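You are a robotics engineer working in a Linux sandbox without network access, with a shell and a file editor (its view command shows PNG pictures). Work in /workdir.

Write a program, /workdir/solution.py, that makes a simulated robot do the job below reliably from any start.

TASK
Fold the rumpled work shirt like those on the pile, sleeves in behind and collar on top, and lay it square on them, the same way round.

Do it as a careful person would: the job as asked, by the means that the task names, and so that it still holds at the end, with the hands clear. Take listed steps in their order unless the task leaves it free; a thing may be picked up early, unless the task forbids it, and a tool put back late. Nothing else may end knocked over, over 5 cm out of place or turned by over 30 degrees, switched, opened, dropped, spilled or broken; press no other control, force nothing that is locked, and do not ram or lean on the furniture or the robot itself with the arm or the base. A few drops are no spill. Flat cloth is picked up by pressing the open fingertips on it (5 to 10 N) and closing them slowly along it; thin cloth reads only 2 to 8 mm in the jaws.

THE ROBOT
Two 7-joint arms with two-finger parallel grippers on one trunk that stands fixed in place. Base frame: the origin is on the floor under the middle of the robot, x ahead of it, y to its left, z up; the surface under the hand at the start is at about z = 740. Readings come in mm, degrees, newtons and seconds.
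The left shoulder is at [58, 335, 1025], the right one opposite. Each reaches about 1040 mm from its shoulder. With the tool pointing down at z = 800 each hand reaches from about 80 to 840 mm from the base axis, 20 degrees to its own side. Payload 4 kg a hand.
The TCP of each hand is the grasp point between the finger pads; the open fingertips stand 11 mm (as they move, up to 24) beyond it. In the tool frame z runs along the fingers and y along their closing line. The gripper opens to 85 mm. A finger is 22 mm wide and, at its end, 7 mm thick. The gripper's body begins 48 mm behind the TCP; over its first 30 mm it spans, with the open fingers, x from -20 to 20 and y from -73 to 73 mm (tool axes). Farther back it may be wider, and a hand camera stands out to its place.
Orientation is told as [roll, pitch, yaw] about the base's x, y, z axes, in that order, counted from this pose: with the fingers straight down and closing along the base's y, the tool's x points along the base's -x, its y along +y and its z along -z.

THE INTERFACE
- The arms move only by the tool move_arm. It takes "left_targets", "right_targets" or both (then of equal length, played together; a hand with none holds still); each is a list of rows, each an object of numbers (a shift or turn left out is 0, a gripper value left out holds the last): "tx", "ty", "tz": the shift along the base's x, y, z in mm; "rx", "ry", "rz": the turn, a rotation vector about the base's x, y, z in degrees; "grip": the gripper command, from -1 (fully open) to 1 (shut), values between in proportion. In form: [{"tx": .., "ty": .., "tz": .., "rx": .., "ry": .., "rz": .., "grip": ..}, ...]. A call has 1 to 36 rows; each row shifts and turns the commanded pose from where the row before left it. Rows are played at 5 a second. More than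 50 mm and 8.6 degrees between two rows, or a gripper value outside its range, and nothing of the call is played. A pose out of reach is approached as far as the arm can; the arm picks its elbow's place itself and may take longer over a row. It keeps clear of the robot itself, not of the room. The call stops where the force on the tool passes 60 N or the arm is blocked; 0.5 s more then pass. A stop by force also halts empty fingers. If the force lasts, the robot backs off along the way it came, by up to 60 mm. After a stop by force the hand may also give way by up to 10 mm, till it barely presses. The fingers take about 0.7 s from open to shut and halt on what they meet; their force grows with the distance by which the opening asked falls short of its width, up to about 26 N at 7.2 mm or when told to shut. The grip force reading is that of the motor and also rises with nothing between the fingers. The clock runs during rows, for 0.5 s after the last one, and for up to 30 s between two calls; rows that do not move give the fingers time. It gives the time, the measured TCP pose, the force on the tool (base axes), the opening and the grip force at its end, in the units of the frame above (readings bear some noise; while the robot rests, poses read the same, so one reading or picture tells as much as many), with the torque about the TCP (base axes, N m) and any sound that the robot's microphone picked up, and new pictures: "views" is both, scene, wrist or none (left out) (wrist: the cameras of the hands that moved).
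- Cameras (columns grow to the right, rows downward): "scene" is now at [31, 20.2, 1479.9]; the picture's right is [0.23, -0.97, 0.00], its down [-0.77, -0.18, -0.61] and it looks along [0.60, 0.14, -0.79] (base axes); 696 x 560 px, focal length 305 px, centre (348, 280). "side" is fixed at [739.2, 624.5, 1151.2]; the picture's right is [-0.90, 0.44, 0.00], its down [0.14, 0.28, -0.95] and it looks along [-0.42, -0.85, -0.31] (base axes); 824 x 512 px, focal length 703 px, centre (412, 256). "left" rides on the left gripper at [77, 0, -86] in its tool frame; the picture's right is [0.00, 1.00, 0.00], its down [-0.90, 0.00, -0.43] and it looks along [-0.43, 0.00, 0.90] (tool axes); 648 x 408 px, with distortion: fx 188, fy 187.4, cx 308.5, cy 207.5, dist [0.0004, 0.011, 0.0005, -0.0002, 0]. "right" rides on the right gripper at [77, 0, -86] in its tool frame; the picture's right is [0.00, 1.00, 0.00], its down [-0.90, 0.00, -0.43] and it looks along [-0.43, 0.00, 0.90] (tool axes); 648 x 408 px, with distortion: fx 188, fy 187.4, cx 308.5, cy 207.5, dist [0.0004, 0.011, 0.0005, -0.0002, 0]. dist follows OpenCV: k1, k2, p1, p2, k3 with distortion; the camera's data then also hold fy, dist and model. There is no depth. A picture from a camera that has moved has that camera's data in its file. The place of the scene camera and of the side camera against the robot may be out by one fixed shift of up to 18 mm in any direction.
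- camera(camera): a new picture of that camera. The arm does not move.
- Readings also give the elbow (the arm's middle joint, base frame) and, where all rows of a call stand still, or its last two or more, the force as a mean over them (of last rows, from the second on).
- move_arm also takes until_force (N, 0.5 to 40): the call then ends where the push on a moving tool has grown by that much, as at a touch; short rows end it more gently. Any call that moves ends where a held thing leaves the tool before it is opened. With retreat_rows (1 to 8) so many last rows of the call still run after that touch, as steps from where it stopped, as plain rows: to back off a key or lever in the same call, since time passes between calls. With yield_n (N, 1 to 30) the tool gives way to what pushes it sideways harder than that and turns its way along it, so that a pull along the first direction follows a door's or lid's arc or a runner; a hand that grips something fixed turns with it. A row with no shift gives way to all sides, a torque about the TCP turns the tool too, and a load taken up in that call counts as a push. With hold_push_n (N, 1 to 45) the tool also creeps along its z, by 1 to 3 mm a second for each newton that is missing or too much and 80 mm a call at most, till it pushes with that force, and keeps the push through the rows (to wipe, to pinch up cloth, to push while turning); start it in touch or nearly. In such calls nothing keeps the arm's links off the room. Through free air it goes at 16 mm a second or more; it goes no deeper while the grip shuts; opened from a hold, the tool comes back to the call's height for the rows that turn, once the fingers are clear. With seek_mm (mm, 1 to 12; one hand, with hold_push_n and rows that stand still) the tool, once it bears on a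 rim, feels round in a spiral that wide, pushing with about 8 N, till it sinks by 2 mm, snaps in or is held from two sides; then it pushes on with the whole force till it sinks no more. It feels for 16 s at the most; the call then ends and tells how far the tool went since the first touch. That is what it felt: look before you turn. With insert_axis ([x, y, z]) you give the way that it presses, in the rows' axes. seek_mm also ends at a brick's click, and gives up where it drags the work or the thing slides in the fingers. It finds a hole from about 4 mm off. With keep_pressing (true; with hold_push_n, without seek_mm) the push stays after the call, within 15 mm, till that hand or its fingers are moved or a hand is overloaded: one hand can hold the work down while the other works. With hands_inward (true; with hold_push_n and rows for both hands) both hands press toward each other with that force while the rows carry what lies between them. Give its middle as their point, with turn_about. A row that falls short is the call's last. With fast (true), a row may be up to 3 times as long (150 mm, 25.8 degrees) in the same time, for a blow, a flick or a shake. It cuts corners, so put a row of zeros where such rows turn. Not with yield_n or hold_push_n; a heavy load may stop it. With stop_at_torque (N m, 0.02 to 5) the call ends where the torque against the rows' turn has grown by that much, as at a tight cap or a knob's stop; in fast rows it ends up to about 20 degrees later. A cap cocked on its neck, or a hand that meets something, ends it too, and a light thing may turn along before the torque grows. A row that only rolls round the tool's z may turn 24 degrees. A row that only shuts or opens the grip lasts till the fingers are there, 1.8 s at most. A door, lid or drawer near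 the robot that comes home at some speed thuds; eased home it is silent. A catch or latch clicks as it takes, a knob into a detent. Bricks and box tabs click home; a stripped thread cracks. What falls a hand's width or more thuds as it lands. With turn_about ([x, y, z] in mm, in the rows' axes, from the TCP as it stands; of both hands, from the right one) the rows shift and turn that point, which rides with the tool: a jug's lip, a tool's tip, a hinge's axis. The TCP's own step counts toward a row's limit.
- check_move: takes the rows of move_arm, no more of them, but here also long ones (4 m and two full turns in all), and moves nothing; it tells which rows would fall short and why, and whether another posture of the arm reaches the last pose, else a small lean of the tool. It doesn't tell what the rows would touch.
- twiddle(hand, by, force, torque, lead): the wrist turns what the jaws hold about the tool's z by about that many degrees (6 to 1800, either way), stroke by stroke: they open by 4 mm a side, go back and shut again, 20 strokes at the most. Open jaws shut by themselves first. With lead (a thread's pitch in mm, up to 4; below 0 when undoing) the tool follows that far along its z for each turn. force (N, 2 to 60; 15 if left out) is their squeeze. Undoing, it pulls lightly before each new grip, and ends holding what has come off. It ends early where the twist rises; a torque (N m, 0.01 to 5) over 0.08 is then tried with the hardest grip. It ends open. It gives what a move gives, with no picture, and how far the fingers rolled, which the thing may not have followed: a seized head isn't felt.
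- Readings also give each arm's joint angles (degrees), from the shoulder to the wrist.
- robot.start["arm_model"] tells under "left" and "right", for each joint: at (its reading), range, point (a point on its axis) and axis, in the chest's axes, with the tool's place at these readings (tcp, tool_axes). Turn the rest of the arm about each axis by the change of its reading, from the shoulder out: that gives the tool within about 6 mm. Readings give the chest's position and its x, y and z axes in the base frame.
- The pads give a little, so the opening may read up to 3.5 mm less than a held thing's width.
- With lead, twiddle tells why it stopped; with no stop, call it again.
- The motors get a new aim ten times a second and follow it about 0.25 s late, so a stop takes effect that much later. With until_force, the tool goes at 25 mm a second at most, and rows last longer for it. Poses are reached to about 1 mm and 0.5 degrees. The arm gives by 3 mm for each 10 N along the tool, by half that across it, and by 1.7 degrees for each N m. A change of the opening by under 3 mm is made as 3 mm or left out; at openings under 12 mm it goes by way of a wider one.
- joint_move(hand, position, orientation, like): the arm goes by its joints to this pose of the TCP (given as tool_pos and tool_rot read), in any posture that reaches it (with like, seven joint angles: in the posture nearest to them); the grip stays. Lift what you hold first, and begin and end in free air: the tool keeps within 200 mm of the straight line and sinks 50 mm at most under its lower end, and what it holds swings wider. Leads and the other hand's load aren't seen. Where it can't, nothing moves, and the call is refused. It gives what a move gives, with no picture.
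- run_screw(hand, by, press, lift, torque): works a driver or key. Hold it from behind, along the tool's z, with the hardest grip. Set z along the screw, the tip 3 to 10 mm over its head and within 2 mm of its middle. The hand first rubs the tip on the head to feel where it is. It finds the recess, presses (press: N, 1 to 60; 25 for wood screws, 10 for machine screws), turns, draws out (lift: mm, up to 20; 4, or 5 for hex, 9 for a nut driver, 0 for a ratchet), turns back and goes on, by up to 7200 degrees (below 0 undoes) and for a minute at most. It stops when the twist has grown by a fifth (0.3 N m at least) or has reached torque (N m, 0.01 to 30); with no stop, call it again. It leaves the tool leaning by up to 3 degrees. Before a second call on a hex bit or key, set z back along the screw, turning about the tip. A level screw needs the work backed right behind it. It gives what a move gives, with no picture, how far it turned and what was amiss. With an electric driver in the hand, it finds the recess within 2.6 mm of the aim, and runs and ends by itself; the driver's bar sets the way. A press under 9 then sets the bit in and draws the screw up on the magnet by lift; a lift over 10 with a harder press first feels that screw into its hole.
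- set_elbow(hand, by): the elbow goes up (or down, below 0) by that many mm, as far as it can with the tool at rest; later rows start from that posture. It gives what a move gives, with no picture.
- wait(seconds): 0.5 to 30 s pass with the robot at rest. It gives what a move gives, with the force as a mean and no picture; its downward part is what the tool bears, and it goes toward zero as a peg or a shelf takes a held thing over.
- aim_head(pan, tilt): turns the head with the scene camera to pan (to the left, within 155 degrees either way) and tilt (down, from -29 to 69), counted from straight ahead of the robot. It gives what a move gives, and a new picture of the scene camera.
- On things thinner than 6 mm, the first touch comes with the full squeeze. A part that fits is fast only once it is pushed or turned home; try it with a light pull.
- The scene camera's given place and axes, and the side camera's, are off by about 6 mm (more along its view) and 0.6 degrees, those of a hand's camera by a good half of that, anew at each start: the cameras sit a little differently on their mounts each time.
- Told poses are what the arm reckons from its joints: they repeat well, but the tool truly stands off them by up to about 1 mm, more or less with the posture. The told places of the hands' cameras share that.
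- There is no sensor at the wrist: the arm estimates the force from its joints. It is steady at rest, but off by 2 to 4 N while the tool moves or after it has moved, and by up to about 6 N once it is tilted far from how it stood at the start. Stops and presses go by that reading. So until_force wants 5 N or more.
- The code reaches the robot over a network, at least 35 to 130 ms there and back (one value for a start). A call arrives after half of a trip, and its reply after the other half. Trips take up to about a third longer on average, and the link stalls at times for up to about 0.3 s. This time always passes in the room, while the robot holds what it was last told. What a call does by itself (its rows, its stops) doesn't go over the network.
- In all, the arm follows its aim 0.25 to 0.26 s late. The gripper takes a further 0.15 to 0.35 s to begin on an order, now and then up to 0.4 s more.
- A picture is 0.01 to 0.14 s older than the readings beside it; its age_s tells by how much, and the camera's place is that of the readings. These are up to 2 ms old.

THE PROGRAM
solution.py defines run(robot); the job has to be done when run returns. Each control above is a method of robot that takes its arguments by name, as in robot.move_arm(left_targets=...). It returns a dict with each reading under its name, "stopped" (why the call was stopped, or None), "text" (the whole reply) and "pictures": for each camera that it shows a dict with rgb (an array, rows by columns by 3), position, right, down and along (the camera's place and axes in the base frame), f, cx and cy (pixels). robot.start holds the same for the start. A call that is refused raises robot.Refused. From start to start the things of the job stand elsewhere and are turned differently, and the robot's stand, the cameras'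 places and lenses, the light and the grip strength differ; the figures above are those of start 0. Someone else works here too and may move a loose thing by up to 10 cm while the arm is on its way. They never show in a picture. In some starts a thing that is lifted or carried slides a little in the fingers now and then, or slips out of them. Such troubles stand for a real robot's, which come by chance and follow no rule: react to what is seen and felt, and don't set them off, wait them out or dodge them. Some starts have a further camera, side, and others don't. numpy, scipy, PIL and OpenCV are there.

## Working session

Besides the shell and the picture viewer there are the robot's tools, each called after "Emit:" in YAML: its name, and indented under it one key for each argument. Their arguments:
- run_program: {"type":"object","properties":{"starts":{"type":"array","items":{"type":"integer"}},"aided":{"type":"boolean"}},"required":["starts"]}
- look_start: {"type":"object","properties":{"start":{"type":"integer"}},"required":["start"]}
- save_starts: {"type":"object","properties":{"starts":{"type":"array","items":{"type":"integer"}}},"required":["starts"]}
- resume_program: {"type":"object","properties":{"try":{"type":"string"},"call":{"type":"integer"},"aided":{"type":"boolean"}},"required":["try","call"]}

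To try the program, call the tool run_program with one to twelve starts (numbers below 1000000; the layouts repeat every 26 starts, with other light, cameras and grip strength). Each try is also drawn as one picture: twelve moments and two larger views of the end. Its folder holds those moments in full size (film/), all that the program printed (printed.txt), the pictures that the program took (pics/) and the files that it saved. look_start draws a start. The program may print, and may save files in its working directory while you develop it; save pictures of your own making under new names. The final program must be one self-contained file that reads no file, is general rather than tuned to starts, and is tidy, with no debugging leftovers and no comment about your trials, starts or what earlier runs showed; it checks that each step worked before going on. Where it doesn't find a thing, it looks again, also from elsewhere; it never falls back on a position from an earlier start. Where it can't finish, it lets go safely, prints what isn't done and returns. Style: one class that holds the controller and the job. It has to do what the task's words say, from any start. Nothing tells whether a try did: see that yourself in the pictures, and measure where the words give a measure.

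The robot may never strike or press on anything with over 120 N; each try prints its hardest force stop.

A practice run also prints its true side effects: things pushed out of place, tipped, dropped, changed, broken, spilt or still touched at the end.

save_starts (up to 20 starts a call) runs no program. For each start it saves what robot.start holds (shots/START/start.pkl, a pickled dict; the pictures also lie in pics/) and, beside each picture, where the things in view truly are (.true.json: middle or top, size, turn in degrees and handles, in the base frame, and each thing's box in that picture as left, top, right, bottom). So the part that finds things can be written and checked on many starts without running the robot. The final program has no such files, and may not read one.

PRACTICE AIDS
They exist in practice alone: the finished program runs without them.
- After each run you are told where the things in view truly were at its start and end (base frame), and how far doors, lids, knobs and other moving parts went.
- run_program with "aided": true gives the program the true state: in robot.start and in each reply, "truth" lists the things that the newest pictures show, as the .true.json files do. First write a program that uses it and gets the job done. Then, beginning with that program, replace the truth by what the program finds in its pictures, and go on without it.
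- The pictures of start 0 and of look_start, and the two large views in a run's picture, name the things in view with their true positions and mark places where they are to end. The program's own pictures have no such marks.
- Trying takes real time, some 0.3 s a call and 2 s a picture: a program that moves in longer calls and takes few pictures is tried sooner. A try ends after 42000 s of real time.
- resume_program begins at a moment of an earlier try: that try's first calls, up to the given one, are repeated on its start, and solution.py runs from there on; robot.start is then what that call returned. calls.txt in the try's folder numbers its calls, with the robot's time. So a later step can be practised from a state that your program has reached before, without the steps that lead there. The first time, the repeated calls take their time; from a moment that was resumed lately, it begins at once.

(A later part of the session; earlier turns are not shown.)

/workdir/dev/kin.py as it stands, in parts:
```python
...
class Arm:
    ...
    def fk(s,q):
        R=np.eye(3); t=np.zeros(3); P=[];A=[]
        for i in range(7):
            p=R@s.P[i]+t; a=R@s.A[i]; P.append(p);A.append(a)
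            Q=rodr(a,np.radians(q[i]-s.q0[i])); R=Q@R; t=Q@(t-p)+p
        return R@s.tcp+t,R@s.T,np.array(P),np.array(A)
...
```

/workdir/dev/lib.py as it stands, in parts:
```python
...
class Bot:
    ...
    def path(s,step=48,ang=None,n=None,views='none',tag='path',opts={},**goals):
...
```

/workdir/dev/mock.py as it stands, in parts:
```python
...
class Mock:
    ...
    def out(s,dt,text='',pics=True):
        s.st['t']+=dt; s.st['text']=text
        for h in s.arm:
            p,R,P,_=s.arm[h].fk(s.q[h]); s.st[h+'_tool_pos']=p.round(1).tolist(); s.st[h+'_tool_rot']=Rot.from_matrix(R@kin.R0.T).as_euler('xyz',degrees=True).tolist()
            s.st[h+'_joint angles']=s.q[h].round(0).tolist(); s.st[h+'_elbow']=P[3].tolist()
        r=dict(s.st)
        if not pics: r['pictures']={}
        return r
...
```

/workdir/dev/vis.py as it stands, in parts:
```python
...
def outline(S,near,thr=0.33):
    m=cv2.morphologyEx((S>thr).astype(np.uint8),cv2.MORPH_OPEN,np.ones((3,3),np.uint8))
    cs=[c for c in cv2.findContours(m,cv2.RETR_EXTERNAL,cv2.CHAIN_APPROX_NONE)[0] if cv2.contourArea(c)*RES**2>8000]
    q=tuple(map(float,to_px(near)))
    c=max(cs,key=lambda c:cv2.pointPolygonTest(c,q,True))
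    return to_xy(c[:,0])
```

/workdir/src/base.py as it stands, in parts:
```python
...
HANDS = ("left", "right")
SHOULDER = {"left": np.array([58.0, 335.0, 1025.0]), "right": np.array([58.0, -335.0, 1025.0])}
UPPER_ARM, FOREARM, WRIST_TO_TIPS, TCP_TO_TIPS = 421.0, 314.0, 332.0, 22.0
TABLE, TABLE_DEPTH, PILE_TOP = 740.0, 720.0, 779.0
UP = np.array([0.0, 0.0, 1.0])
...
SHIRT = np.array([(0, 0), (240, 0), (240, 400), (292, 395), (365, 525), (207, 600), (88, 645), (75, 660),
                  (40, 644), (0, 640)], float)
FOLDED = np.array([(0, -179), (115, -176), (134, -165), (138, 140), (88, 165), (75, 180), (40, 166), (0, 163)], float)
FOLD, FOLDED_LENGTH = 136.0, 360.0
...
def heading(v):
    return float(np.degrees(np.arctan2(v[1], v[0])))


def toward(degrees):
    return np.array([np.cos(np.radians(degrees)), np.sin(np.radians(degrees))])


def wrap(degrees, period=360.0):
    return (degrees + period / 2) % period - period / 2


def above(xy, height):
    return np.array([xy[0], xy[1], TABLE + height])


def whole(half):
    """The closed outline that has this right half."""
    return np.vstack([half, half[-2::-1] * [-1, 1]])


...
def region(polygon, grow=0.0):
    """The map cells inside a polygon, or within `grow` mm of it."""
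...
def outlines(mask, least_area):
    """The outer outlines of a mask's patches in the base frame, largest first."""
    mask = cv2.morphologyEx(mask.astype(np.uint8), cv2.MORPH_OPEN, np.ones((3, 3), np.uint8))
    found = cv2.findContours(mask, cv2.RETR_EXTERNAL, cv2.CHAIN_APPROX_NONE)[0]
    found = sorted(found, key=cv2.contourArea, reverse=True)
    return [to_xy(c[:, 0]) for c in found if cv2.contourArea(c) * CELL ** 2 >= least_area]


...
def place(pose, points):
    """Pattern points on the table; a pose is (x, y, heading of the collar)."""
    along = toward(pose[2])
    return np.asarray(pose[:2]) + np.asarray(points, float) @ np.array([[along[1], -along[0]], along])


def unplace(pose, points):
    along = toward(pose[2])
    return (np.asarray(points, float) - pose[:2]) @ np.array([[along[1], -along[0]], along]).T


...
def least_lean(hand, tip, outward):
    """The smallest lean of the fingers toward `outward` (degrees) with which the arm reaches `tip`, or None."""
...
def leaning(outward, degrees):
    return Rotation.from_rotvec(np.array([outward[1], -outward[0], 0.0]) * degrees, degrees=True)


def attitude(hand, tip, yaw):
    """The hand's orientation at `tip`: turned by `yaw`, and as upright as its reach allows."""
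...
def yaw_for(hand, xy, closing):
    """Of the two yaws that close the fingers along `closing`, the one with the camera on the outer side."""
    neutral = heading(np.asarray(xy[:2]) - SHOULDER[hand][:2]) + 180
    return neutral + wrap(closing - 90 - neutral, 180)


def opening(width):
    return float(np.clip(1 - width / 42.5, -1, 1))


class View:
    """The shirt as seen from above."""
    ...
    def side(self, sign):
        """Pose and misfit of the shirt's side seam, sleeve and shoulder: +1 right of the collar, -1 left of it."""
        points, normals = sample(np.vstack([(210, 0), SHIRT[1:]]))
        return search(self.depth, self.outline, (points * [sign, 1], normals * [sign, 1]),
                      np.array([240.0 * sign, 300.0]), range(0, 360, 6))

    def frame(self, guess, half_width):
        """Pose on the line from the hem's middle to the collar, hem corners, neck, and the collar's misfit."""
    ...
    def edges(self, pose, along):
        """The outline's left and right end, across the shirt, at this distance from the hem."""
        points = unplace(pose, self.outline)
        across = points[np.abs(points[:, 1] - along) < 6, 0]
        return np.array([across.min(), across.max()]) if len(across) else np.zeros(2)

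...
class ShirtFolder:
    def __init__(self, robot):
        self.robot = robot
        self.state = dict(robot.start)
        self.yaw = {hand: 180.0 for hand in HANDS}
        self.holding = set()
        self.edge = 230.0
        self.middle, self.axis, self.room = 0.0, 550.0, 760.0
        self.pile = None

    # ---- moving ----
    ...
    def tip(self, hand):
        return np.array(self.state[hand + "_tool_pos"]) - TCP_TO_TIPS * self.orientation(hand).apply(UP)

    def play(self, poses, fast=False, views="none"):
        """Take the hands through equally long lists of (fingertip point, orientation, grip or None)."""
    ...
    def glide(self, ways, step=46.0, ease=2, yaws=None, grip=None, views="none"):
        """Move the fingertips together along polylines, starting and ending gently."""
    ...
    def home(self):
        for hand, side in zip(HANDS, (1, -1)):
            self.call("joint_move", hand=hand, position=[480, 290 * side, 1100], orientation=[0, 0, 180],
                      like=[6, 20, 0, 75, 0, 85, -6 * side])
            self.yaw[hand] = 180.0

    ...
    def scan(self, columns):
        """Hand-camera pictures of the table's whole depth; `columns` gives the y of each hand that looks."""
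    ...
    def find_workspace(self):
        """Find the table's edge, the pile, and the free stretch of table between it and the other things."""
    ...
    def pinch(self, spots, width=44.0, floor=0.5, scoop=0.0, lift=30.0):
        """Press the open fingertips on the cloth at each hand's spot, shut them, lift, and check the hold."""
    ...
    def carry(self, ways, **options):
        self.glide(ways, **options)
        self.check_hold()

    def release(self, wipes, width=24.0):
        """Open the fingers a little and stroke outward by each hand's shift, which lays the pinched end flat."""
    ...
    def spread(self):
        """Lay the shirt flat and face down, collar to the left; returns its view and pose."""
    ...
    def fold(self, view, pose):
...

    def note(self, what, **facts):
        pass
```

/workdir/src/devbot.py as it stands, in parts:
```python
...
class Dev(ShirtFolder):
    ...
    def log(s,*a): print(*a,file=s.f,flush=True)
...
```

```bash
cd /workdir && python3 - <<'E'
s=open('/workdir/src/base.py').read()
s=s.replace('''    def note(self, what, **facts):''','''    # ---- stacking ----

    def slide_pile(self, target, lean=0.0):
        """Push the pile sideways to `target` with the right hand's spread fingertips, low on its side."""
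        way = target - self.pile[:2]
        across = place((0, 0, self.pile[2]), (1, 0))
        normal = heading(across * np.sign(way @ across))
        slant = np.clip(wrap(heading(way) - normal), -25, 25)
        push = toward(normal + slant)
        contact = self.pile[:2] - push * (FOLD + 11) / np.cos(np.radians(slant))
        start, distance = contact - 40 * push, way @ push
        self.yaw["right"] = yaw_for("right", contact + way / 2, self.pile[2])

        def low(xy, height=0.0):
            turn = attitude("right", above(xy, 0), self.yaw["right"])
            if lean and least_lean("right", above(xy, 0) - WRIST_TO_TIPS * np.radians(lean) * np.append(push, 0), push) == 0:
                turn = leaning(toward(normal), lean) * Rotation.from_euler("z", self.yaw["right"], degrees=True)
            return above(xy, height - 1 + np.abs(turn.as_matrix()[2, :2]) @ [11, 42]), turn, opening(70)

        first = low(start)
        self.play({"right": [(first[0] + 150 * first[1].apply(UP), *first[1:])]}, fast=True)
        marks = np.append([-25, -12, 0, 12], np.linspace(30, max(distance - 10, 30), 2 + int(distance / 36)))
        marks = np.append(marks[marks < distance], distance)
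        self.play({"right": [low(start, 15), first] + [low(contact + mark * push) for mark in marks]
                   + [low(contact + (distance - 40) * push, height) for height in (5, 150)]})
        self.pile = np.append(self.pile[:2] + distance * push, self.pile[2])

    def fetch_pile(self, view):
        """Slide the pile toward the folded shirt if the left hand could not otherwise reach its far corner."""
        self.locate_pile()
        corner = place(self.pile, (-115, 125)) - SHOULDER["left"][:2]
        wanted = -corner[1] - np.sqrt(max(800.0 ** 2 - corner[0] ** 2, 0))
        room = view.outline[:, 1].min() - place(self.pile, whole(FOLDED))[:, 1].max() - 45
        if min(wanted, room) > 30:
            if self.pile_home is None:
                self.pile_home = self.pile[:2].copy()
            self.slide_pile(self.pile[:2] + [0, min(wanted, room)])
            self.locate_pile()

    def return_pile(self):
        for _ in range(3):
            if self.pile_home is None or abs(self.pile_home[1] - self.pile[1]) < 20:
                return
            self.slide_pile(self.pile_home, lean=15.0 * (self.pile_home[1] < self.pile[1]))
            self.locate_pile(PILE_TOP + 8)

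    def stack(self, view, pose):
        """Pick the folded shirt up by its shoulders and hem, turn its front to the robot and lay it on the pile."""
        pose, _, neck, _ = view.frame(pose, 120)
        pose = np.append(neck[:2] - place((0, 0, pose[2]), SHIRT[-1]), pose[2])
        sides = view.edges(pose, 590)
        across = {"left": sides[1] - 22, "right": sides[0] + 22}
        self.note("stack", pose=pose, sides=sides)
        self.pinch({"left": (place(pose, (across["left"], 611)), pose[2], 25.0),
                    "right": (place(pose, (across["right"], 611)), pose[2] + 25, 25.0)}, width=60, floor=2.0, scoop=7, lift=30)
        hang = 345.0
        middle = place(pose, (0, 400))
        self.carry({hand: [above(place(pose, (across[hand], along)), height) for along, height in ((540, 190), (400, hang))]
                    for hand in HANDS})
        start = place(self.pile, (0, -185))
        turn = wrap(self.pile[2] + 180 - pose[2])
        yaws = {hand: min(self.yaw[hand] + wrap(self.pile[2] + 270 - self.yaw[hand]),
                          heading(self.pile[:2] - SHOULDER[hand][:2]) + 290) for hand in HANDS}
        self.carry({hand: [above(place((*(middle + (start - middle) * done), pose[2] + turn * done), (across[hand], 0)), hang + 40 * done)
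                           for done in np.linspace(0.2, 1, 5)] for hand in HANDS}, yaws=yaws, ease=4)
        lift = PILE_TOP - TABLE
        self.carry({hand: [above(place(self.pile, (-across[hand], along)), lift + height)
                           for along, height in ((-183, 275), (-165, 245), (40, 80), (108, 24))] for hand in HANDS},
                   step=36, ease=2, views="scene")
        self.release({"left": place((0, 0, self.pile[2]), (-8, 55)), "right": place((0, 0, self.pile[2]), (8, 55))}, width=30)

    def note(self, what, **facts):''')
s=s.replace("        self.pile = None\n","        self.pile = self.pile_home = None\n")
open('/workdir/src/base.py','w').write(s)
E
cat > solution.py <<'E'
import sys; sys.path.insert(0,'/workdir/src')
from devbot import *
def job(b):
    try:
        view,pose=b.fold(*b.spread())
        b.fetch_pile(view); b.stack(view,pose)
        pile=b.pile.copy(); v=b.locate_pile(PILE_TOP+8); b.dump(v); b.note('placed',off=unplace(pile,b.pile[:2]),turn=b.pile[2]-pile[2]); b.pile=pile
        b.return_pile()
    except Setback as e: b.log('SETBACK',e)
def run(robot):
    b=Dev(robot); b.home(); b.find_workspace(); b.note('ws',edge=b.edge,middle=b.middle,axis=b.axis,room=b.room)
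    job(b)
E
cat > dev/mock2.py <<'E'
"""kinematic dry run of the job with drawn shirt states: reach, joint limits, clearance between arms"""
import sys,os; sys.path[:0]=['/workdir/dev','/workdir/src','/workdir']
from mock import Mock,kin
from devbot import *
import solution
LAY={1:(322,392,(676,-653,8)),3:(362,442,(688,-643,-11)),6:(270,242,(572,-747,16)),8:(220,392,(534,-698,17)),10:(270,940,(540,-139,7)),18:(322,880,(599,-58,-2)),22:(366,342,(640,-737,-10)),21:(268,342,(624,-582,14)),5:(220,792,(503,-158,-16)),11:(220,442,(457,-483,10)),25:(270,742,(573,-236,22)),20:(318,292,(612,-725,-8))}
def segd(a,b,c,d):
    t=np.linspace(0,1,8)[:,None]; return np.linalg.norm((a+(b-a)*t)[:,None]-(c+(d-c)*t)[None],axis=-1).min()
class M(Mock):
    def caps(s,h):
        p,R,P,_=s.arm[h].fk(s.q[h]); f=lambda *v:p+R@np.array(v,float); g=22+s.st[h+'_width']*.4
        return [(P[1],P[3],50),(P[3],P[5],46),(P[5],f(0,0,-120),46),(f(0,-g,-65),f(0,g,-65),22),(f(77,-10,-90),f(77,10,-90),22),(f(0,0,-50),f(0,0,10),14)]
    def move_arm(s,left_targets=None,right_targets=None,**kw):
        n=len(left_targets or right_targets); assert n<=36; text=''; best=(1e9,)
        for k in range(n):
            r=super().move_arm(left_targets and left_targets[k:k+1],right_targets and right_targets[k:k+1],**kw); s.st['t']-=.6
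            if r['text'] and not text: text=f'row {k} '+r['text']
            A,B=s.caps('left'),s.caps('right')
            best=min(best,min((segd(a[0],a[1],b[0],b[1])-a[2]-b[2],k,i,j) for i,a in enumerate(A) for j,b in enumerate(B)))
        if best[0]<45: text+=f'CLOSE {best[0]:.0f} {best[1:]}\n'
        j7=max(abs(s.q[h][6]) for h in s.q)
        if j7>150: text+=f'CLOSE j7 {j7:.0f}\n'
        return s.out(.6,text)
class D(Dev):
    def draw(s,poly,text=None):
        m=region(poly); c=np.full(m.shape+(3,),110,np.float32); c[m]=(55,95,150); b=m*np.float32(1)
        if text is not None:
            t=region(text); c[t]=200; b[t]=0
        return View(c,b,outlines(m,100)[0])
    def survey(s,*a):
        s.scan({"left": s.middle + 210, "right": s.middle - 210}); s.k+=1; P=(s.axis,s.middle-330,90); S=whole(SHIRT); x=s.edge+240
        box=lambda x0,x1,y0,y1:[(x0,y0),(x1,y0),(x1,y1),(x0,y1)]
        if s.k==1: return s.draw(np.array(box(x-90,x+90,s.middle-90,s.middle+90)))
        if s.k==2: y=min(s.middle+280,600); return s.draw(np.array([(x,y+20),(x-60,y-300),(x,y-560),(x+60,y-300)]))
        if s.k==3:
            far=min(s.edge+530,850); h=np.array([far,s.middle-360]); p=np.array([0,0,139.]); p[:2]=h-place(p,(-240,0))
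            return s.draw(place(p,np.vstack([SHIRT[1:]*[-1,1],SHIRT[:4:-1],[(300,480)]])),place(p,box(-60,60,460,480)))
        if s.k==5: S[:,0]=np.minimum(S[:,0],FOLD)
        if s.k>=6: S[:,0]=np.clip(S[:,0],-FOLD,FOLD)
        if s.k==7: S[:,1]=np.maximum(S[:,1],300); P=(s.axis,min(s.middle-330,430-620),90)
        return s.draw(place(P,S))
    def shirt_in(s,c,b): x,y=s.edge+220,s.middle-170; return s.draw(np.array([(x,y),(x-60,y+300),(x+60,y+300)]))
    def locate_pile(s,*a):
        y=s.pile[1]
        if s.tip("left")[1] < y + 400: s.glide({"left": [[480, y + 440, 1075]]}, step=120, ease=0)
        s.scan({"right": max(y, -640.0)}); return s.draw(place(s.pile,whole(FOLDED)))
    def dump(s,v): pass
for i in (map(int,sys.argv[1:]) if sys.argv[1:] else LAY):
    d=f'/tmp/mock_start{i}'; os.makedirs(d,exist_ok=True); os.chdir(d)
    if os.path.exists('log.txt'): os.remove('log.txt')
    m=M(i); b=D(m); b.k=0; b.home(); b.edge,left,pile=LAY[i]; b.pile=np.array(pile,float)
    right=place(b.pile,whole(FOLDED))[:,1].max()+8; b.room=left-right
    b.middle=float(np.clip(100,min(right+380,(left+right)/2),max(left-380,(left+right)/2))); b.axis=max(b.edge+290,545.)
    solution.job(b); print('==',i,'t',round(m.st['t']),'middle',round(b.middle),flush=True); os.system("grep -E 'reach|CLOSE|SETB' log.txt | sed 's/ w[0-9.]* / /g; s/ F0//g' | cut -c1-230")
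E
time python3 dev/mock2.py 6 18 22; cut -c1-170 /tmp/mock_start22/log.txt
```

```text
Traceback (most recent call last):
  File "/workdir/dev/mock2.py", line 51, in <module>
    m=M(i); b=D(m); b.k=0; b.home(); b.edge,left,pile=LAY[i]; b.pile=np.array(pile,float)
                           ~~~~~~^^
  File "/workdir/src/base.py", line 357, in home
    self.call("joint_move", hand=hand, position=[480, 290 * side, 1100], orientation=[0, 0, 180],
    ~~~~~~~~~^^^^^^^^^^^^^^^^^^^^^^^^^^^^^^^^^^^^^^^^^^^^^^^^^^^^^^^^^^^^^^^^^^^^^^^^^^^^^^^^^^^^
  File "/workdir/src/devbot.py", line 14, in call
    who=[x.f_code.co_name for x in (sys._getframe(i) for i in range(1,5))]; who=[w for w in who if w not in('play','glide','carry','call')][:2]
                                   ^^^^^^^^^^^^^^^^^^^^^^^^^^^^^^^^^^^^^^
  File "/workdir/src/devbot.py", line 14, in <genexpr>
    who=[x.f_code.co_name for x in (sys._getframe(i) for i in range(1,5))]; who=[w for w in who if w not in('play','glide','carry','call')][:2]
                                    ~~~~~~~~~~~~~^^^
ValueError: call stack is not deep enough

real	0m0.814s
user	0m0.820s
sys	0m0.115s
cut: /tmp/mock_start22/log.txt: No such file or directory
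```

```bash
cd /workdir; ls; wc -l src/*.py solution.py dev/*.py; cat solution.py; cat src/devbot.py
```

```text
dev
pics
runs
shots
solution.py
src
start0
view
  715 src/base.py
   31 src/devbot.py
   12 solution.py
   96 dev/exp007.py
   30 dev/geo.py
   36 dev/kin.py
  156 dev/lib.py
    7 dev/maps.py
   47 dev/mock.py
   54 dev/mock2.py
   16 dev/montage.py
   12 dev/pics.py
   30 dev/vis.py
 1242 total
import sys; sys.path.insert(0,'/workdir/src')
from devbot import *
def job(b):
    try:
        view,pose=b.fold(*b.spread())
        b.fetch_pile(view); b.stack(view,pose)
        pile=b.pile.copy(); v=b.locate_pile(PILE_TOP+8); b.dump(v); b.note('placed',off=unplace(pile,b.pile[:2]),turn=b.pile[2]-pile[2]); b.pile=pile
        b.return_pile()
    except Setback as e: b.log('SETBACK',e)
def run(robot):
    b=Dev(robot); b.home(); b.find_workspace(); b.note('ws',edge=b.edge,middle=b.middle,axis=b.axis,room=b.room)
    job(b)
import sys,os,time,pickle; sys.path.insert(0,'/workdir/src')
from base import *
def rnd(v):
    try: return np.round(np.array(v,float),3 if np.abs(np.array(v,float)).max()<1 else 1).tolist()
    except Exception: return v
class Dev(ShirtFolder):
    def __init__(s,robot):
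        super().__init__(robot); s.f=open('log.txt','a'); s.n=0; s.t0=time.time(); s.truth=robot.start.get('truth')
    def log(s,*a): print(*a,file=s.f,flush=True)
    def note(s,what,**k): s.log('   >>',what,*[f'{a}={rnd(b)}' for a,b in k.items()])
    def call(s,control,**k):
        r=super().call(control,**k); s.n+=1; st=s.state
        f=lambda k:np.round(st[k]).astype(int).tolist()
        who=[x.f_code.co_name for x in (sys._getframe(i) for i in range(1,5))]; who=[w for w in who if w not in('play','glide','carry','call')][:2]
        rows=len(k.get('left_targets') or k.get('right_targets') or [])
        lean=lambda h:int(np.degrees(np.arccos(min(1,s.orientation(h).apply(UP)[2]))))
        s.log(f"#{s.n} [{st['t']:.1f}|{time.time()-s.t0:.0f}] {'<'.join(who)}({rows})",*[f"{h[0].upper()}{s.tip(h).round().astype(int).tolist()} w{st[h+'_width']} t{lean(h)} F{int(np.linalg.norm(st[h+'_wrist_force']))} j3,7:{int(st[h+'_joint angles'][2])},{int(st[h+'_joint angles'][6])}" for h in HANDS],r.get('stopped') or '',*[l[:200] for l in r.get('text','').split('\n') if 'reach' in l or 'sound' in l or 'CLOSE' in l])
        if who[0]=='pinch' and k.get('fast') is False: open('texts.txt','a').write(f"#{s.n}\n{r['text']}\n")
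        if r.get('truth') and r.get('pictures') and s.n%1==0:
            s.truth=r['truth']
        return r
    def dump(s,v):
        cv2.imwrite(f'map{s.n:03d}.png',np.clip(v.colours[...,::-1],0,255).astype(np.uint8))
        np.savez_compressed(f'view{s.n:03d}.npz',c=np.clip(v.colours,0,255).astype(np.uint8),b=v.blue.astype(np.float16),o=v.outline)
        pickle.dump({k:x for k,x in s.__dict__.items() if k in('edge','middle','axis','room','pile','yaw','pile_home')},open(f'state{s.n:03d}.pkl','wb'))
        for t in s.truth or []:
            if 'rumpled' in t['name']: s.log('     T',np.array(t['own_corners']).astype(int).tolist(),'neck',np.array(t['neck']).astype(int).tolist(),t['lies_open'],t['top_z'])
    def survey(s,*a):
        v=super().survey(*a); s.dump(v); return v
    def locate_pile(s,*a):
        v=super().locate_pile(*a); s.note('pile',pose=s.pile,true=[t['centre']+[t['yaw']+90] for t in s.truth or [] if 'folded' in t['name']]); return v
```

```bash
cd /workdir; sed -n 1,520p src/base.py
```

```text
"""Spread out a rumpled T-shirt, fold it like those on the pile and lay it on them."""
import cv2
import numpy as np
from scipy.optimize import minimize
from scipy.spatial.transform import Rotation

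HANDS = ("left", "right")
SHOULDER = {"left": np.array([58.0, 335.0, 1025.0]), "right": np.array([58.0, -335.0, 1025.0])}
UPPER_ARM, FOREARM, WRIST_TO_TIPS, TCP_TO_TIPS = 421.0, 314.0, 332.0, 22.0
TABLE, TABLE_DEPTH, PILE_TOP = 740.0, 720.0, 779.0
UP = np.array([0.0, 0.0, 1.0])
LEANS = np.radians(sorted(range(-40, 121), key=abs))

# Top view of the table: rows run toward the robot, columns to its right.
CELL, X_MAX, Y_MAX = 2.0, 1140.0, 1100.0
MAP_X, MAP_Y = np.meshgrid(np.arange(X_MAX, 100, -CELL), np.arange(Y_MAX, -Y_MAX, -CELL), indexing="ij")

# Half outlines in mm (across, toward the collar): the shirt from its hem, a folded one from its middle.
SHIRT = np.array([(0, 0), (240, 0), (240, 400), (292, 395), (365, 525), (207, 600), (88, 645), (75, 660),
                  (40, 644), (0, 640)], float)
FOLDED = np.array([(0, -179), (115, -176), (134, -165), (138, 140), (88, 165), (75, 180), (40, 166), (0, 163)], float)
FOLD, FOLDED_LENGTH = 136.0, 360.0

BLUE = 0.33  # cloth is at least this much bluer than the table
THINNEST_HOLD = 1.1  # jaws that read less are empty
NEAREST_HANG = 240.0  # hanging cloth stays this far ahead of the robot's middle


class Setback(Exception):
    """A step did not work out."""


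def unit(v):
    return np.asarray(v, float) / (np.linalg.norm(v) + 1e-9)


def heading(v):
    return float(np.degrees(np.arctan2(v[1], v[0])))


def toward(degrees):
    return np.array([np.cos(np.radians(degrees)), np.sin(np.radians(degrees))])


def wrap(degrees, period=360.0):
    return (degrees + period / 2) % period - period / 2


def above(xy, height):
    return np.array([xy[0], xy[1], TABLE + height])


def whole(half):
    """The closed outline that has this right half."""
    return np.vstack([half, half[-2::-1] * [-1, 1]])


def sample(line, step=10.0):
    """Evenly spaced points of a counter-clockwise line, and their outward normals."""
    points, normals = [], []
    for a, b in zip(line[:-1], line[1:]):
        count = max(1, int(round(np.linalg.norm(b - a) / step)))
        points += [a + (b - a) * (i + 0.5) / count for i in range(count)]
        normals += [unit([b[1] - a[1], a[0] - b[0]])] * count
    return np.array(points), np.array(normals)


def to_cell(xy):
    xy = np.asarray(xy, float)
    return np.stack([Y_MAX - xy[..., 1], X_MAX - xy[..., 0]], -1) / CELL


def to_xy(cell):
    cell = np.asarray(cell, float)
    return np.stack([X_MAX - cell[..., 1] * CELL, Y_MAX - cell[..., 0] * CELL], -1)


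def region(polygon, grow=0.0):
    """The map cells inside a polygon, or within `grow` mm of it."""
    mask = np.zeros(MAP_X.shape, np.uint8)
    corners = [np.round(to_cell(polygon)).astype(np.int32)]
    cv2.fillPoly(mask, corners, 1)
    if grow:
        cv2.polylines(mask, corners, True, 1, int(2 * grow / CELL))
    return mask > 0


def outlines(mask, least_area):
    """The outer outlines of a mask's patches in the base frame, largest first."""
    mask = cv2.morphologyEx(mask.astype(np.uint8), cv2.MORPH_OPEN, np.ones((3, 3), np.uint8))
    found = cv2.findContours(mask, cv2.RETR_EXTERNAL, cv2.CHAIN_APPROX_NONE)[0]
    found = sorted(found, key=cv2.contourArea, reverse=True)
    return [to_xy(c[:, 0]) for c in found if cv2.contourArea(c) * CELL ** 2 >= least_area]


def depth_map(outline):
    """For each map cell, how far it lies inside the outline (negative outside)."""
    inside = region(outline).astype(np.uint8)
    return CELL * (cv2.distanceTransform(inside, cv2.DIST_L2, 5) - cv2.distanceTransform(1 - inside, cv2.DIST_L2, 5))


def lookup(image, xy):
    cells = to_cell(xy).astype(np.float32).reshape(-1, np.shape(xy)[-2], 2)
    values = cv2.remap(image, cells, None, cv2.INTER_LINEAR, borderMode=cv2.BORDER_REPLICATE)
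    return values.reshape(np.shape(xy)[:-1])


def place(pose, points):
    """Pattern points on the table; a pose is (x, y, heading of the collar)."""
    along = toward(pose[2])
    return np.asarray(pose[:2]) + np.asarray(points, float) @ np.array([[along[1], -along[0]], along])


def unplace(pose, points):
    along = toward(pose[2])
    return (np.asarray(points, float) - pose[:2]) @ np.array([[along[1], -along[0]], along]).T


def misfit(depth, inner, outer, cap):
    """How badly points 6 mm inside and outside a pattern's edge agree with a depth map."""
    error = (np.abs(lookup(depth, inner) - 6) + np.abs(lookup(depth, outer) + 6)) / 2
    return np.minimum(error, cap).mean(-1)


def refine(depth, edge, pose, cap=15.0):
    """The pose near the given one at which a pattern's edge fits best, and its misfit."""
    inner, outer = edge[0] - 6 * edge[1], edge[0] + 6 * edge[1]
    middle = edge[0].mean(0)
    start = np.append(place(pose, middle), pose[2])
    best = minimize(lambda p: misfit(depth, place(p, inner - middle), place(p, outer - middle), cap), start,
                    method="Nelder-Mead", options={"initial_simplex": start + np.vstack([np.zeros(3), np.diag([8, 8, 3])]),
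                                                   "xatol": 0.2, "fatol": 0.01})
    return np.append(place(best.x, -middle), best.x[2]), float(best.fun)


def search(depth, outline, edge, anchor, headings):
    """The best pose of a pattern's edge with its anchor point somewhere on the outline."""
    spots = outline[::5, None]
    tried = []
    for angle in headings:
        inner, outer = (place((0, 0, angle), edge[0] + side * edge[1] - anchor) for side in (-6, 6))
        cost = misfit(depth, spots + inner, spots + outer, 80.0)
        tried.append((cost.min(), angle, spots[cost.argmin(), 0] - place((0, 0, angle), anchor)))
    tried.sort(key=lambda entry: entry[0])
    return min((refine(depth, edge, (*origin, angle), 80.0) for _, angle, origin in tried[:4]), key=lambda fit: fit[1])


def project(picture, points):
    """Pixel places of base-frame points, and whether each lies well in front of the camera."""
    rays = (points - picture["position"]).astype(np.float32)
    ahead = rays @ np.float32(picture["along"])
    seen = ahead > 0.45 * np.linalg.norm(rays, axis=-1)
    ahead = np.maximum(ahead, 1.0)
    x, y = rays @ np.float32(picture["right"]) / ahead, rays @ np.float32(picture["down"]) / ahead
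    x, y = np.clip(x, -3, 3), np.clip(y, -3, 3)
    k1, k2, p1, p2, k3 = picture.get("dist", np.zeros(5))
    r2 = x * x + y * y
    radial = 1 + r2 * (k1 + r2 * (k2 + r2 * k3))
    u = picture["cx"] + picture["f"] * (x * radial + 2 * p1 * x * y + p2 * (r2 + 2 * x * x))
    v = picture["cy"] + picture.get("fy", picture["f"]) * (y * radial + p1 * (r2 + 2 * y * y) + 2 * p2 * x * y)
    return u.astype(np.float32), v.astype(np.float32), seen


def top_view(pictures, height):
    """Hand-camera pictures merged on a level plane: colours, and how much bluer than the table they are."""
    points = np.dstack([MAP_X, MAP_Y, np.full_like(MAP_X, height)])
    total = np.zeros(MAP_X.shape + (4,), np.float32)
    weights = np.full(MAP_X.shape, 1e-12, np.float32)
    for picture in pictures:
        u, v, seen = project(picture, points)
        clear_rows = picture["cy"] + 0.13 * picture["f"]  # the gripper fills the rows below
        margin = np.minimum(np.minimum(u, picture["rgb"].shape[1] - 1 - u), np.minimum(v, clear_rows - v))
        nearness = 2e5 / ((points - picture["position"]) ** 2).sum(-1)
        weight = (np.clip(margin / 15, 0, 1) * seen * nearness ** 4).astype(np.float32)
        smooth = cv2.GaussianBlur(picture["rgb"].astype(np.float32), (0, 0), 0.7)
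        colours = cv2.remap(smooth, u, v, cv2.INTER_LINEAR)
        blue = np.log((colours[..., 2] + 6) / (colours[..., 0] + 6))
        table = (weight > 0.004) & (MAP_X > 380) & (MAP_X < 900)
        blue -= np.percentile(blue[table], 20) if table.any() else np.inf
        total += weight[..., None] * np.dstack([colours, np.maximum(blue, -1)])
        weights += weight
    total /= weights[..., None]
    return total[..., :3], total[..., 3]


def least_lean(hand, tip, outward):
    """The smallest lean of the fingers toward `outward` (degrees) with which the arm reaches `tip`, or None."""
    fingers = np.column_stack([np.outer(np.sin(LEANS), outward), -np.cos(LEANS)])
    wrist = tip - WRIST_TO_TIPS * fingers - SHOULDER[hand]
    reach, level = np.linalg.norm(wrist, axis=1), np.hypot(wrist[:, 0], wrist[:, 1])
    bend = np.arccos(np.clip((reach ** 2 + FOREARM ** 2 - UPPER_ARM ** 2) / (2 * reach * FOREARM), -1, 1))
    rise = np.arctan2(wrist[:, 2], level) - bend
    forearm = np.column_stack([wrist[:, :2] * (np.cos(rise) / level)[:, None], np.sin(rise)])
    fits = (reach < 718) & (reach > 265) & (level > 130) & ((forearm * fingers).sum(1) > -0.25)
    return float(np.degrees(LEANS[fits.argmax()])) if fits.any() else None


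def leaning(outward, degrees):
    return Rotation.from_rotvec(np.array([outward[1], -outward[0], 0.0]) * degrees, degrees=True)


def attitude(hand, tip, yaw):
    """The hand's orientation at `tip`: turned by `yaw`, and as upright as its reach allows."""
    offset = tip - SHOULDER[hand]
    outward = unit(offset[:2])
    lean = least_lean(hand, tip, outward)
    if lean is None:
        lean = np.degrees(np.arctan2(np.linalg.norm(offset[:2]), -offset[2]))
    return leaning(outward, lean) * Rotation.from_euler("z", yaw, degrees=True)


def yaw_for(hand, xy, closing):
    """Of the two yaws that close the fingers along `closing`, the one with the camera on the outer side."""
    neutral = heading(np.asarray(xy[:2]) - SHOULDER[hand][:2]) + 180
    return neutral + wrap(closing - 90 - neutral, 180)


def opening(width):
    return float(np.clip(1 - width / 42.5, -1, 1))


class View:
    """The shirt as seen from above."""

    def __init__(self, colours, blue, outline):
        self.colours, self.blue, self.outline = colours, blue, outline
        self.depth = depth_map(outline)

    def nearest(self, xy):
        return self.outline[np.linalg.norm(self.outline - xy, axis=1).argmin()]

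    def farthest(self, direction):
        return self.outline[(self.outline @ direction).argmax()]

    def normal(self, xy):
        """The way out of the cloth at a point of the outline."""
        ring = np.array([toward(angle) for angle in range(0, 360, 10)])
        return -unit((np.clip(lookup(self.depth, xy + 35 * ring), -4, 4)[:, None] * ring).sum(0))

    def rim(self, xy, give=35.0, inset=13.0):
        """Where and how to pinch the rim nearest to a point: (place, closing heading, its leeway)."""
        point = self.nearest(xy)
        normal = self.normal(point)
        return point - inset * normal, heading(normal), give

    def lettering(self):
        """The places of the white print on the chest."""
        inside = self.depth > 10
        if not inside.any():
            return np.zeros((0, 2))
        red = self.colours[..., 0]
        white = inside & (red > 1.55 * np.median(red[inside])) & (self.blue < 0.6 * np.median(self.blue[inside]))
        return np.column_stack([MAP_X[white], MAP_Y[white]])

    def face_up(self, pose):
        return (np.linalg.norm(self.lettering() - place(pose, (0, 470)), axis=1) < 130).sum() > 40

    def side(self, sign):
        """Pose and misfit of the shirt's side seam, sleeve and shoulder: +1 right of the collar, -1 left of it."""
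        points, normals = sample(np.vstack([(210, 0), SHIRT[1:]]))
        return search(self.depth, self.outline, (points * [sign, 1], normals * [sign, 1]),
                      np.array([240.0 * sign, 300.0]), range(0, 360, 6))

    def frame(self, guess, half_width):
        """Pose on the line from the hem's middle to the collar, hem corners, neck, and the collar's misfit."""
        points, normals = sample(whole(SHIRT), 6.0)
        top = (points[:, 1] > 500) & (np.abs(points[:, 0]) < min(half_width, 200))
        collar, cost = min((refine(self.depth, (points[top], normals[top]), np.append(place(guess, shift), guess[2]))
                            for shift in ((0, 0), (-25, 0), (25, 0), (0, -25))), key=lambda fit: fit[1])
        corners = {sign: self.farthest(place((0, 0, guess[2]), (sign, -1.3))) for sign in (1, -1)}
        hem, neck = (corners[1] + corners[-1]) / 2, place(collar, SHIRT[-1])
        return np.append(hem, heading(neck - hem)), corners, np.append(neck, collar[2]), cost

    def edges(self, pose, along):
        """The outline's left and right end, across the shirt, at this distance from the hem."""
        points = unplace(pose, self.outline)
        across = points[np.abs(points[:, 1] - along) < 6, 0]
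        return np.array([across.min(), across.max()]) if len(across) else np.zeros(2)

    def creases(self, pose, half_width, start, end):
        """The share of a panel of the shirt that shows the dark lines of creases."""
        panel = region(place(pose, [(-half_width, start), (half_width, start), (half_width, end), (-half_width, end)]))
        shade = cv2.GaussianBlur(np.log(self.colours[..., 2] + 6), (0, 0), 1.5)
        dark = cv2.morphologyEx(shade, cv2.MORPH_BLACKHAT, np.ones((11, 11), np.uint8)) > 0.07
        return float(dark[panel & (self.depth > 12)].sum() / panel.sum())


class ShirtFolder:
    def __init__(self, robot):
        self.robot = robot
        self.state = dict(robot.start)
        self.yaw = {hand: 180.0 for hand in HANDS}
        self.holding = set()
        self.edge = 230.0
        self.middle, self.axis, self.room = 0.0, 550.0, 760.0
        self.pile = self.pile_home = None

    # ---- moving ----

    def call(self, control, **arguments):
        reply = getattr(self.robot, control)(**arguments)
        self.state.update(reply)
        return reply

    def orientation(self, hand):
        return Rotation.from_euler("xyz", self.state[hand + "_tool_rot"], degrees=True)

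    def tip(self, hand):
        return np.array(self.state[hand + "_tool_pos"]) - TCP_TO_TIPS * self.orientation(hand).apply(UP)

    def play(self, poses, fast=False, views="none"):
        """Take the hands through equally long lists of (fingertip point, orientation, grip or None)."""
        most_mm, most_degrees = (145.0, 20.0) if fast else (49.5, 8.5)
        steps = {hand: [] for hand in poses}
        last = {hand: (np.array(self.state[hand + "_tool_pos"]), self.orientation(hand)) for hand in poses}
        for stage in zip(*poses.values()):
            changes = {}
            for hand, (tip, orientation, grip) in zip(poses, stage):
                tcp = tip + TCP_TO_TIPS * orientation.apply(UP)
                changes[hand] = (tcp - last[hand][0], (orientation * last[hand][1].inv()).as_rotvec(degrees=True), grip)
                last[hand] = (tcp, orientation)
            count = 1 + int(max(max(np.linalg.norm(shift) / most_mm, np.linalg.norm(turn) / most_degrees)
                                for shift, turn, _ in changes.values()))
            for hand, (shift, turn, grip) in changes.items():
                row = dict(zip(("tx", "ty", "tz", "rx", "ry", "rz"), (np.append(shift, turn) / count).tolist()))
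                steps[hand] += [row if grip is None else dict(row, grip=grip)] * count
        total = len(next(iter(steps.values())))
        for first in range(0, total, 36):
            reply = self.call("move_arm", fast=fast, views=views if first + 36 >= total else "none",
                              **{hand + "_targets": rows[first:first + 36] for hand, rows in steps.items()})
            if reply["stopped"]:
                raise Setback(f"the arms were stopped ({reply['stopped']})")
        for hand in poses:
            if np.linalg.norm(np.array(self.state[hand + "_tool_pos"]) - last[hand][0]) > 25:
                raise Setback(f"the {hand} hand fell short")
        return reply

    def glide(self, ways, step=46.0, ease=2, yaws=None, grip=None, views="none"):
        """Move the fingertips together along polylines, starting and ending gently."""
        lines = {hand: np.vstack([self.tip(hand), way]) for hand, way in ways.items()}
        turns = {hand: (yaws or {}).get(hand, self.yaw[hand]) - self.yaw[hand] for hand in ways}
        legs = np.max([np.linalg.norm(np.diff(line, axis=0), axis=1) for line in lines.values()], axis=0)
        marks = np.append(0, np.cumsum(legs + 1e-6))
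        count = ease + 1 + int(max(marks[-1] / step, max(map(abs, turns.values())) / (step / 7)))
        pace = np.minimum(ease + 1, np.minimum(np.arange(1, count + 1), np.arange(count, 0, -1)))
        poses = {}
        for hand, line in lines.items():
            poses[hand] = []
            for done in np.cumsum(pace) / pace.sum():
                tip = np.array([np.interp(done * marks[-1], marks, line[:, axis]) for axis in range(3)])
                poses[hand].append((tip, attitude(hand, tip, self.yaw[hand] + done * turns[hand]), grip))
            self.yaw[hand] += turns[hand]
        return self.play(poses, fast=step > 48, views=views)

    def home(self):
        for hand, side in zip(HANDS, (1, -1)):
            self.call("joint_move", hand=hand, position=[480, 290 * side, 1100], orientation=[0, 0, 180],
                      like=[6, 20, 0, 75, 0, 85, -6 * side])
            self.yaw[hand] = 180.0

    # ---- seeing ----

    def scan(self, columns):
        """Hand-camera pictures of the table's whole depth; `columns` gives the y of each hand that looks."""
        rows = [(self.edge + 150, 0.0), (min(self.edge + 420, 640.0), max(0.0, (self.edge - 200) / 9))]
        if np.mean([self.tip(hand)[0] for hand in columns]) > self.edge + 300:
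            rows.reverse()
        pictures = []
        for x, lean in rows:
            poses = {}
            for hand, y in columns.items():
                tip = np.array([x + 5 * lean, y, 1075.0])
                upright = attitude(hand, tip, 180.0)
                tilted = leaning((1, 0), lean) * Rotation.from_euler("z", 180, degrees=True)
                poses[hand] = [(tip, tilted if lean and (least_lean(hand, tip, (1, 0)) or 0) < lean else upright, -1.0)]
                self.yaw[hand] = 180.0
            reply = self.play(poses, fast=True, views="wrist")
            pictures += [reply["pictures"][hand] for hand in columns]
        return pictures

    def find_workspace(self):
        """Find the table's edge, the pile, and the free stretch of table between it and the other things."""
        for columns in ({"left": 290, "right": -290}, {"left": 450, "right": -150}):
            pictures = self.scan(columns)
            blue = top_view(pictures, PILE_TOP - 7)[1]
            fits = [self.fit_pile(outline) for outline in outlines(blue > BLUE, 50000)]
            if fits and min(cost for _, cost in fits) < 14:
                break
        else:
            raise Setback("the pile was not found")
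        self.pile = min(fits, key=lambda fit: fit[1])[0]
        colours, blue = top_view(pictures, TABLE + 4)
        rows, columns = (MAP_X[:, 0] < 430) & (MAP_X[:, 0] > 170), np.abs(MAP_Y[0]) < 350
        band, bare = colours[rows][:, columns], (blue[rows][:20, columns] < 0.2).all(0)
        change = np.median(np.abs(band / (np.median(band[:20], axis=0) + 1) - 1).max(-1)[:, bare], axis=1)
        self.edge = float(MAP_X[rows, 0][np.argmax(change > 0.22)]) if change.max() > 0.22 else 200.0
        grey = colours.mean(-1)
        other = (grey > 1.3 * cv2.medianBlur(np.minimum(grey, 255).astype(np.uint8), 91)) | (blue < -0.35)
        other &= (MAP_X > self.edge + 30) & (MAP_X < self.edge + 450) & (cv2.erode(grey, np.ones((25, 25))) > 5)
        for outline in outlines(blue > 0.25, 15000):
            other &= ~region(outline, 25)
        self.locate_pile()
        right = place(self.pile, whole(FOLDED))[:, 1].max() + 8
        left = min([y for y in (o[:, 1].min() for o in outlines(other, 400)) if y > right + 300], default=right + 780)
        self.room = left - right
        self.middle = float(np.clip(100, min(right + 380, (left + right) / 2), max(left - 380, (left + right) / 2)))
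        self.axis = max(self.edge + 290, 545.0)

    @staticmethod
    def fit_pile(outline):
        depth = depth_map(outline)
        return min((refine(depth, sample(whole(FOLDED)), (*outline.mean(0), angle), 30.0) for angle in (-20, 0, 20)),
                   key=lambda fit: fit[1])

    def locate_pile(self, height=PILE_TOP - 6):
        """Measure the pile from straight above; returns that view of it."""
        for _ in range(3):
            y = self.pile[1]
            if self.tip("left")[1] < y + 400:
                self.glide({"left": [[480, y + 440, 1075]]}, step=120, ease=0)
            colours, blue = top_view(self.scan({"right": max(y, -640.0)}), height)
            patches = outlines((blue > BLUE) & region(place(self.pile, whole(FOLDED)), 130), 50000)
            if patches:
                pose, cost = self.fit_pile(patches[0])
                moved = np.linalg.norm(pose[:2] - self.pile[:2])
                self.pile = pose
                if moved < 80:
                    return View(colours, blue, patches[0])
        raise Setback("the pile was not found again")

    def survey(self, height=4.0):
        colours, blue = top_view(self.scan({"left": self.middle + 210, "right": self.middle - 210}), TABLE + height)
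        return self.shirt_in(colours, blue)

    def shirt_in(self, colours, blue):
        pile = np.vstack([place(self.pile, whole(FOLDED)) + shift for shift in ((0, 6), (30, -70), (-30, -70))])
        cloth = (blue > BLUE) & ~region(cv2.convexHull(np.float32(pile))[:, 0], 12) & (MAP_X > self.edge - 90)
        patches = outlines(cloth, 8000)
        if not patches:
            raise Setback("the shirt was not found")
        return View(colours, blue, patches[0])

    # ---- handling cloth ----

    @staticmethod
    def pinch_pose(hand, xy, normal, give, floor, scoop=0.0):
        """Fingertip point, orientation, yaw and awkwardness of a pinch with both fingertips on the table."""
        options = []
        for closing in normal + np.linspace(-give, give, 9):
            outward = toward(closing + 90)
            outward = outward * np.sign(outward @ (xy - SHOULDER[hand][:2]) + 1e-6)
            lean = least_lean(hand, above(xy, floor), outward)
            if lean is not None and abs(lean) < 56:
                yaw = yaw_for(hand, xy, closing)
                turn = leaning(outward, lean) * leaning(toward(closing), -scoop) * Rotation.from_euler("z", yaw, degrees=True)
                tip = above(xy, floor + 9 * abs(np.sin(np.radians(lean))))
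                options.append((tip, turn, yaw, abs(lean) + 0.15 * abs(closing - normal)))
        return min(options, key=lambda option: option[3], default=(None, None, None, np.inf))

    def pinch(self, spots, width=44.0, floor=0.5, scoop=0.0, lift=30.0):
        """Press the open fingertips on the cloth at each hand's spot, shut them, lift, and check the hold."""
        hover, grasp = {}, {}
        for hand, spot in spots.items():
            tip, turn, yaw, _ = self.pinch_pose(hand, *spot, floor, scoop)
            if tip is None:
                raise Setback(f"the {hand} hand cannot reach the cloth")
            self.yaw[hand] = yaw
            hover[hand] = [(tip + (80 + 10 * floor) * turn.apply(UP), turn, opening(width))]
            grasp[hand] = [(tip + 14 * UP, turn, None), (tip + 5 * UP, turn, None), (tip, turn, None), (tip, turn, 1.0),
                           (tip + lift * UP, turn, None)]
        self.play(hover, fast=True)
        self.holding |= set(spots)
        self.play(grasp)
        self.check_hold()

    def check_hold(self):
        for hand in self.holding:
            if self.state[hand + "_width"] < THINNEST_HOLD:
                raise Setback(f"the {hand} hand holds no cloth")

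    def carry(self, ways, **options):
        self.glide(ways, **options)
        self.check_hold()

    def release(self, wipes, width=24.0):
        """Open the fingers a little and stroke outward by each hand's shift, which lays the pinched end flat."""
        poses = {}
        for hand, shift in wipes.items():
            tip, turn = self.tip(hand), self.orientation(hand)
            way = [tip + np.append(shift, 0) / 2, tip + np.append(shift, 0), tip + np.append(shift, 90)]
            poses[hand] = [(tip, turn, opening(width))] + [(p, attitude(hand, p, self.yaw[hand]), None) for p in way]
        self.holding -= set(wipes)
        self.play(poses)

    def lay(self, ends, drop, turn=0.0):
        """Hang the cloth from both hands, then let it down moving away from the robot till they are at `ends`."""
        far = np.mean([xy[0] for xy in ends.values()])
        travel = min(drop + 12, far - NEAREST_HANG)

        def way(*stations):
            return {hand: [above((far - travel + ahead, xy[1]) + ahead / travel * np.array([xy[0] - far, 0]), height)
                           for ahead, height in stations] for hand, xy in ends.items()}

        yaws = {hand: yaw_for(hand, ends[hand], self.yaw[hand] + 90) for hand in HANDS}
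        yaws = {hand: self.yaw[hand] + np.clip(yaws[hand] + turn - self.yaw[hand], -60, 60) for hand in HANDS}
        self.carry(way((0, drop + 40)), step=85, ease=3, yaws=yaws)
        self.carry(way((15, travel - 20), (0.8 * travel, 0.22 * travel), (travel, 8)), ease=1)
        self.release({"left": np.array([38.0, 15.0]), "right": np.array([38.0, -15.0])})

    # ---- spreading the shirt out ----

    def trail(self, spot, floor):
        """Hang the shirt from one spot and let it down in a line; its lowest corner ends up at the left."""
        hand = min(HANDS, key=lambda h: self.pinch_pose(h, *spot, floor)[3] + 20 * (h == "right"))
        other = HANDS[hand == "left"]
        x, y = self.edge + 240, min(self.middle + 280, 600.0 if hand == "left" else 330.0)
        if other == "right":
            self.glide({other: [[440, min(spot[0][1] - 330, self.middle - 520, -250), 1075]]}, step=120, ease=0)
        else:
            self.glide({other: [[440, y + 330, 1075]]}, step=120, ease=0)
```

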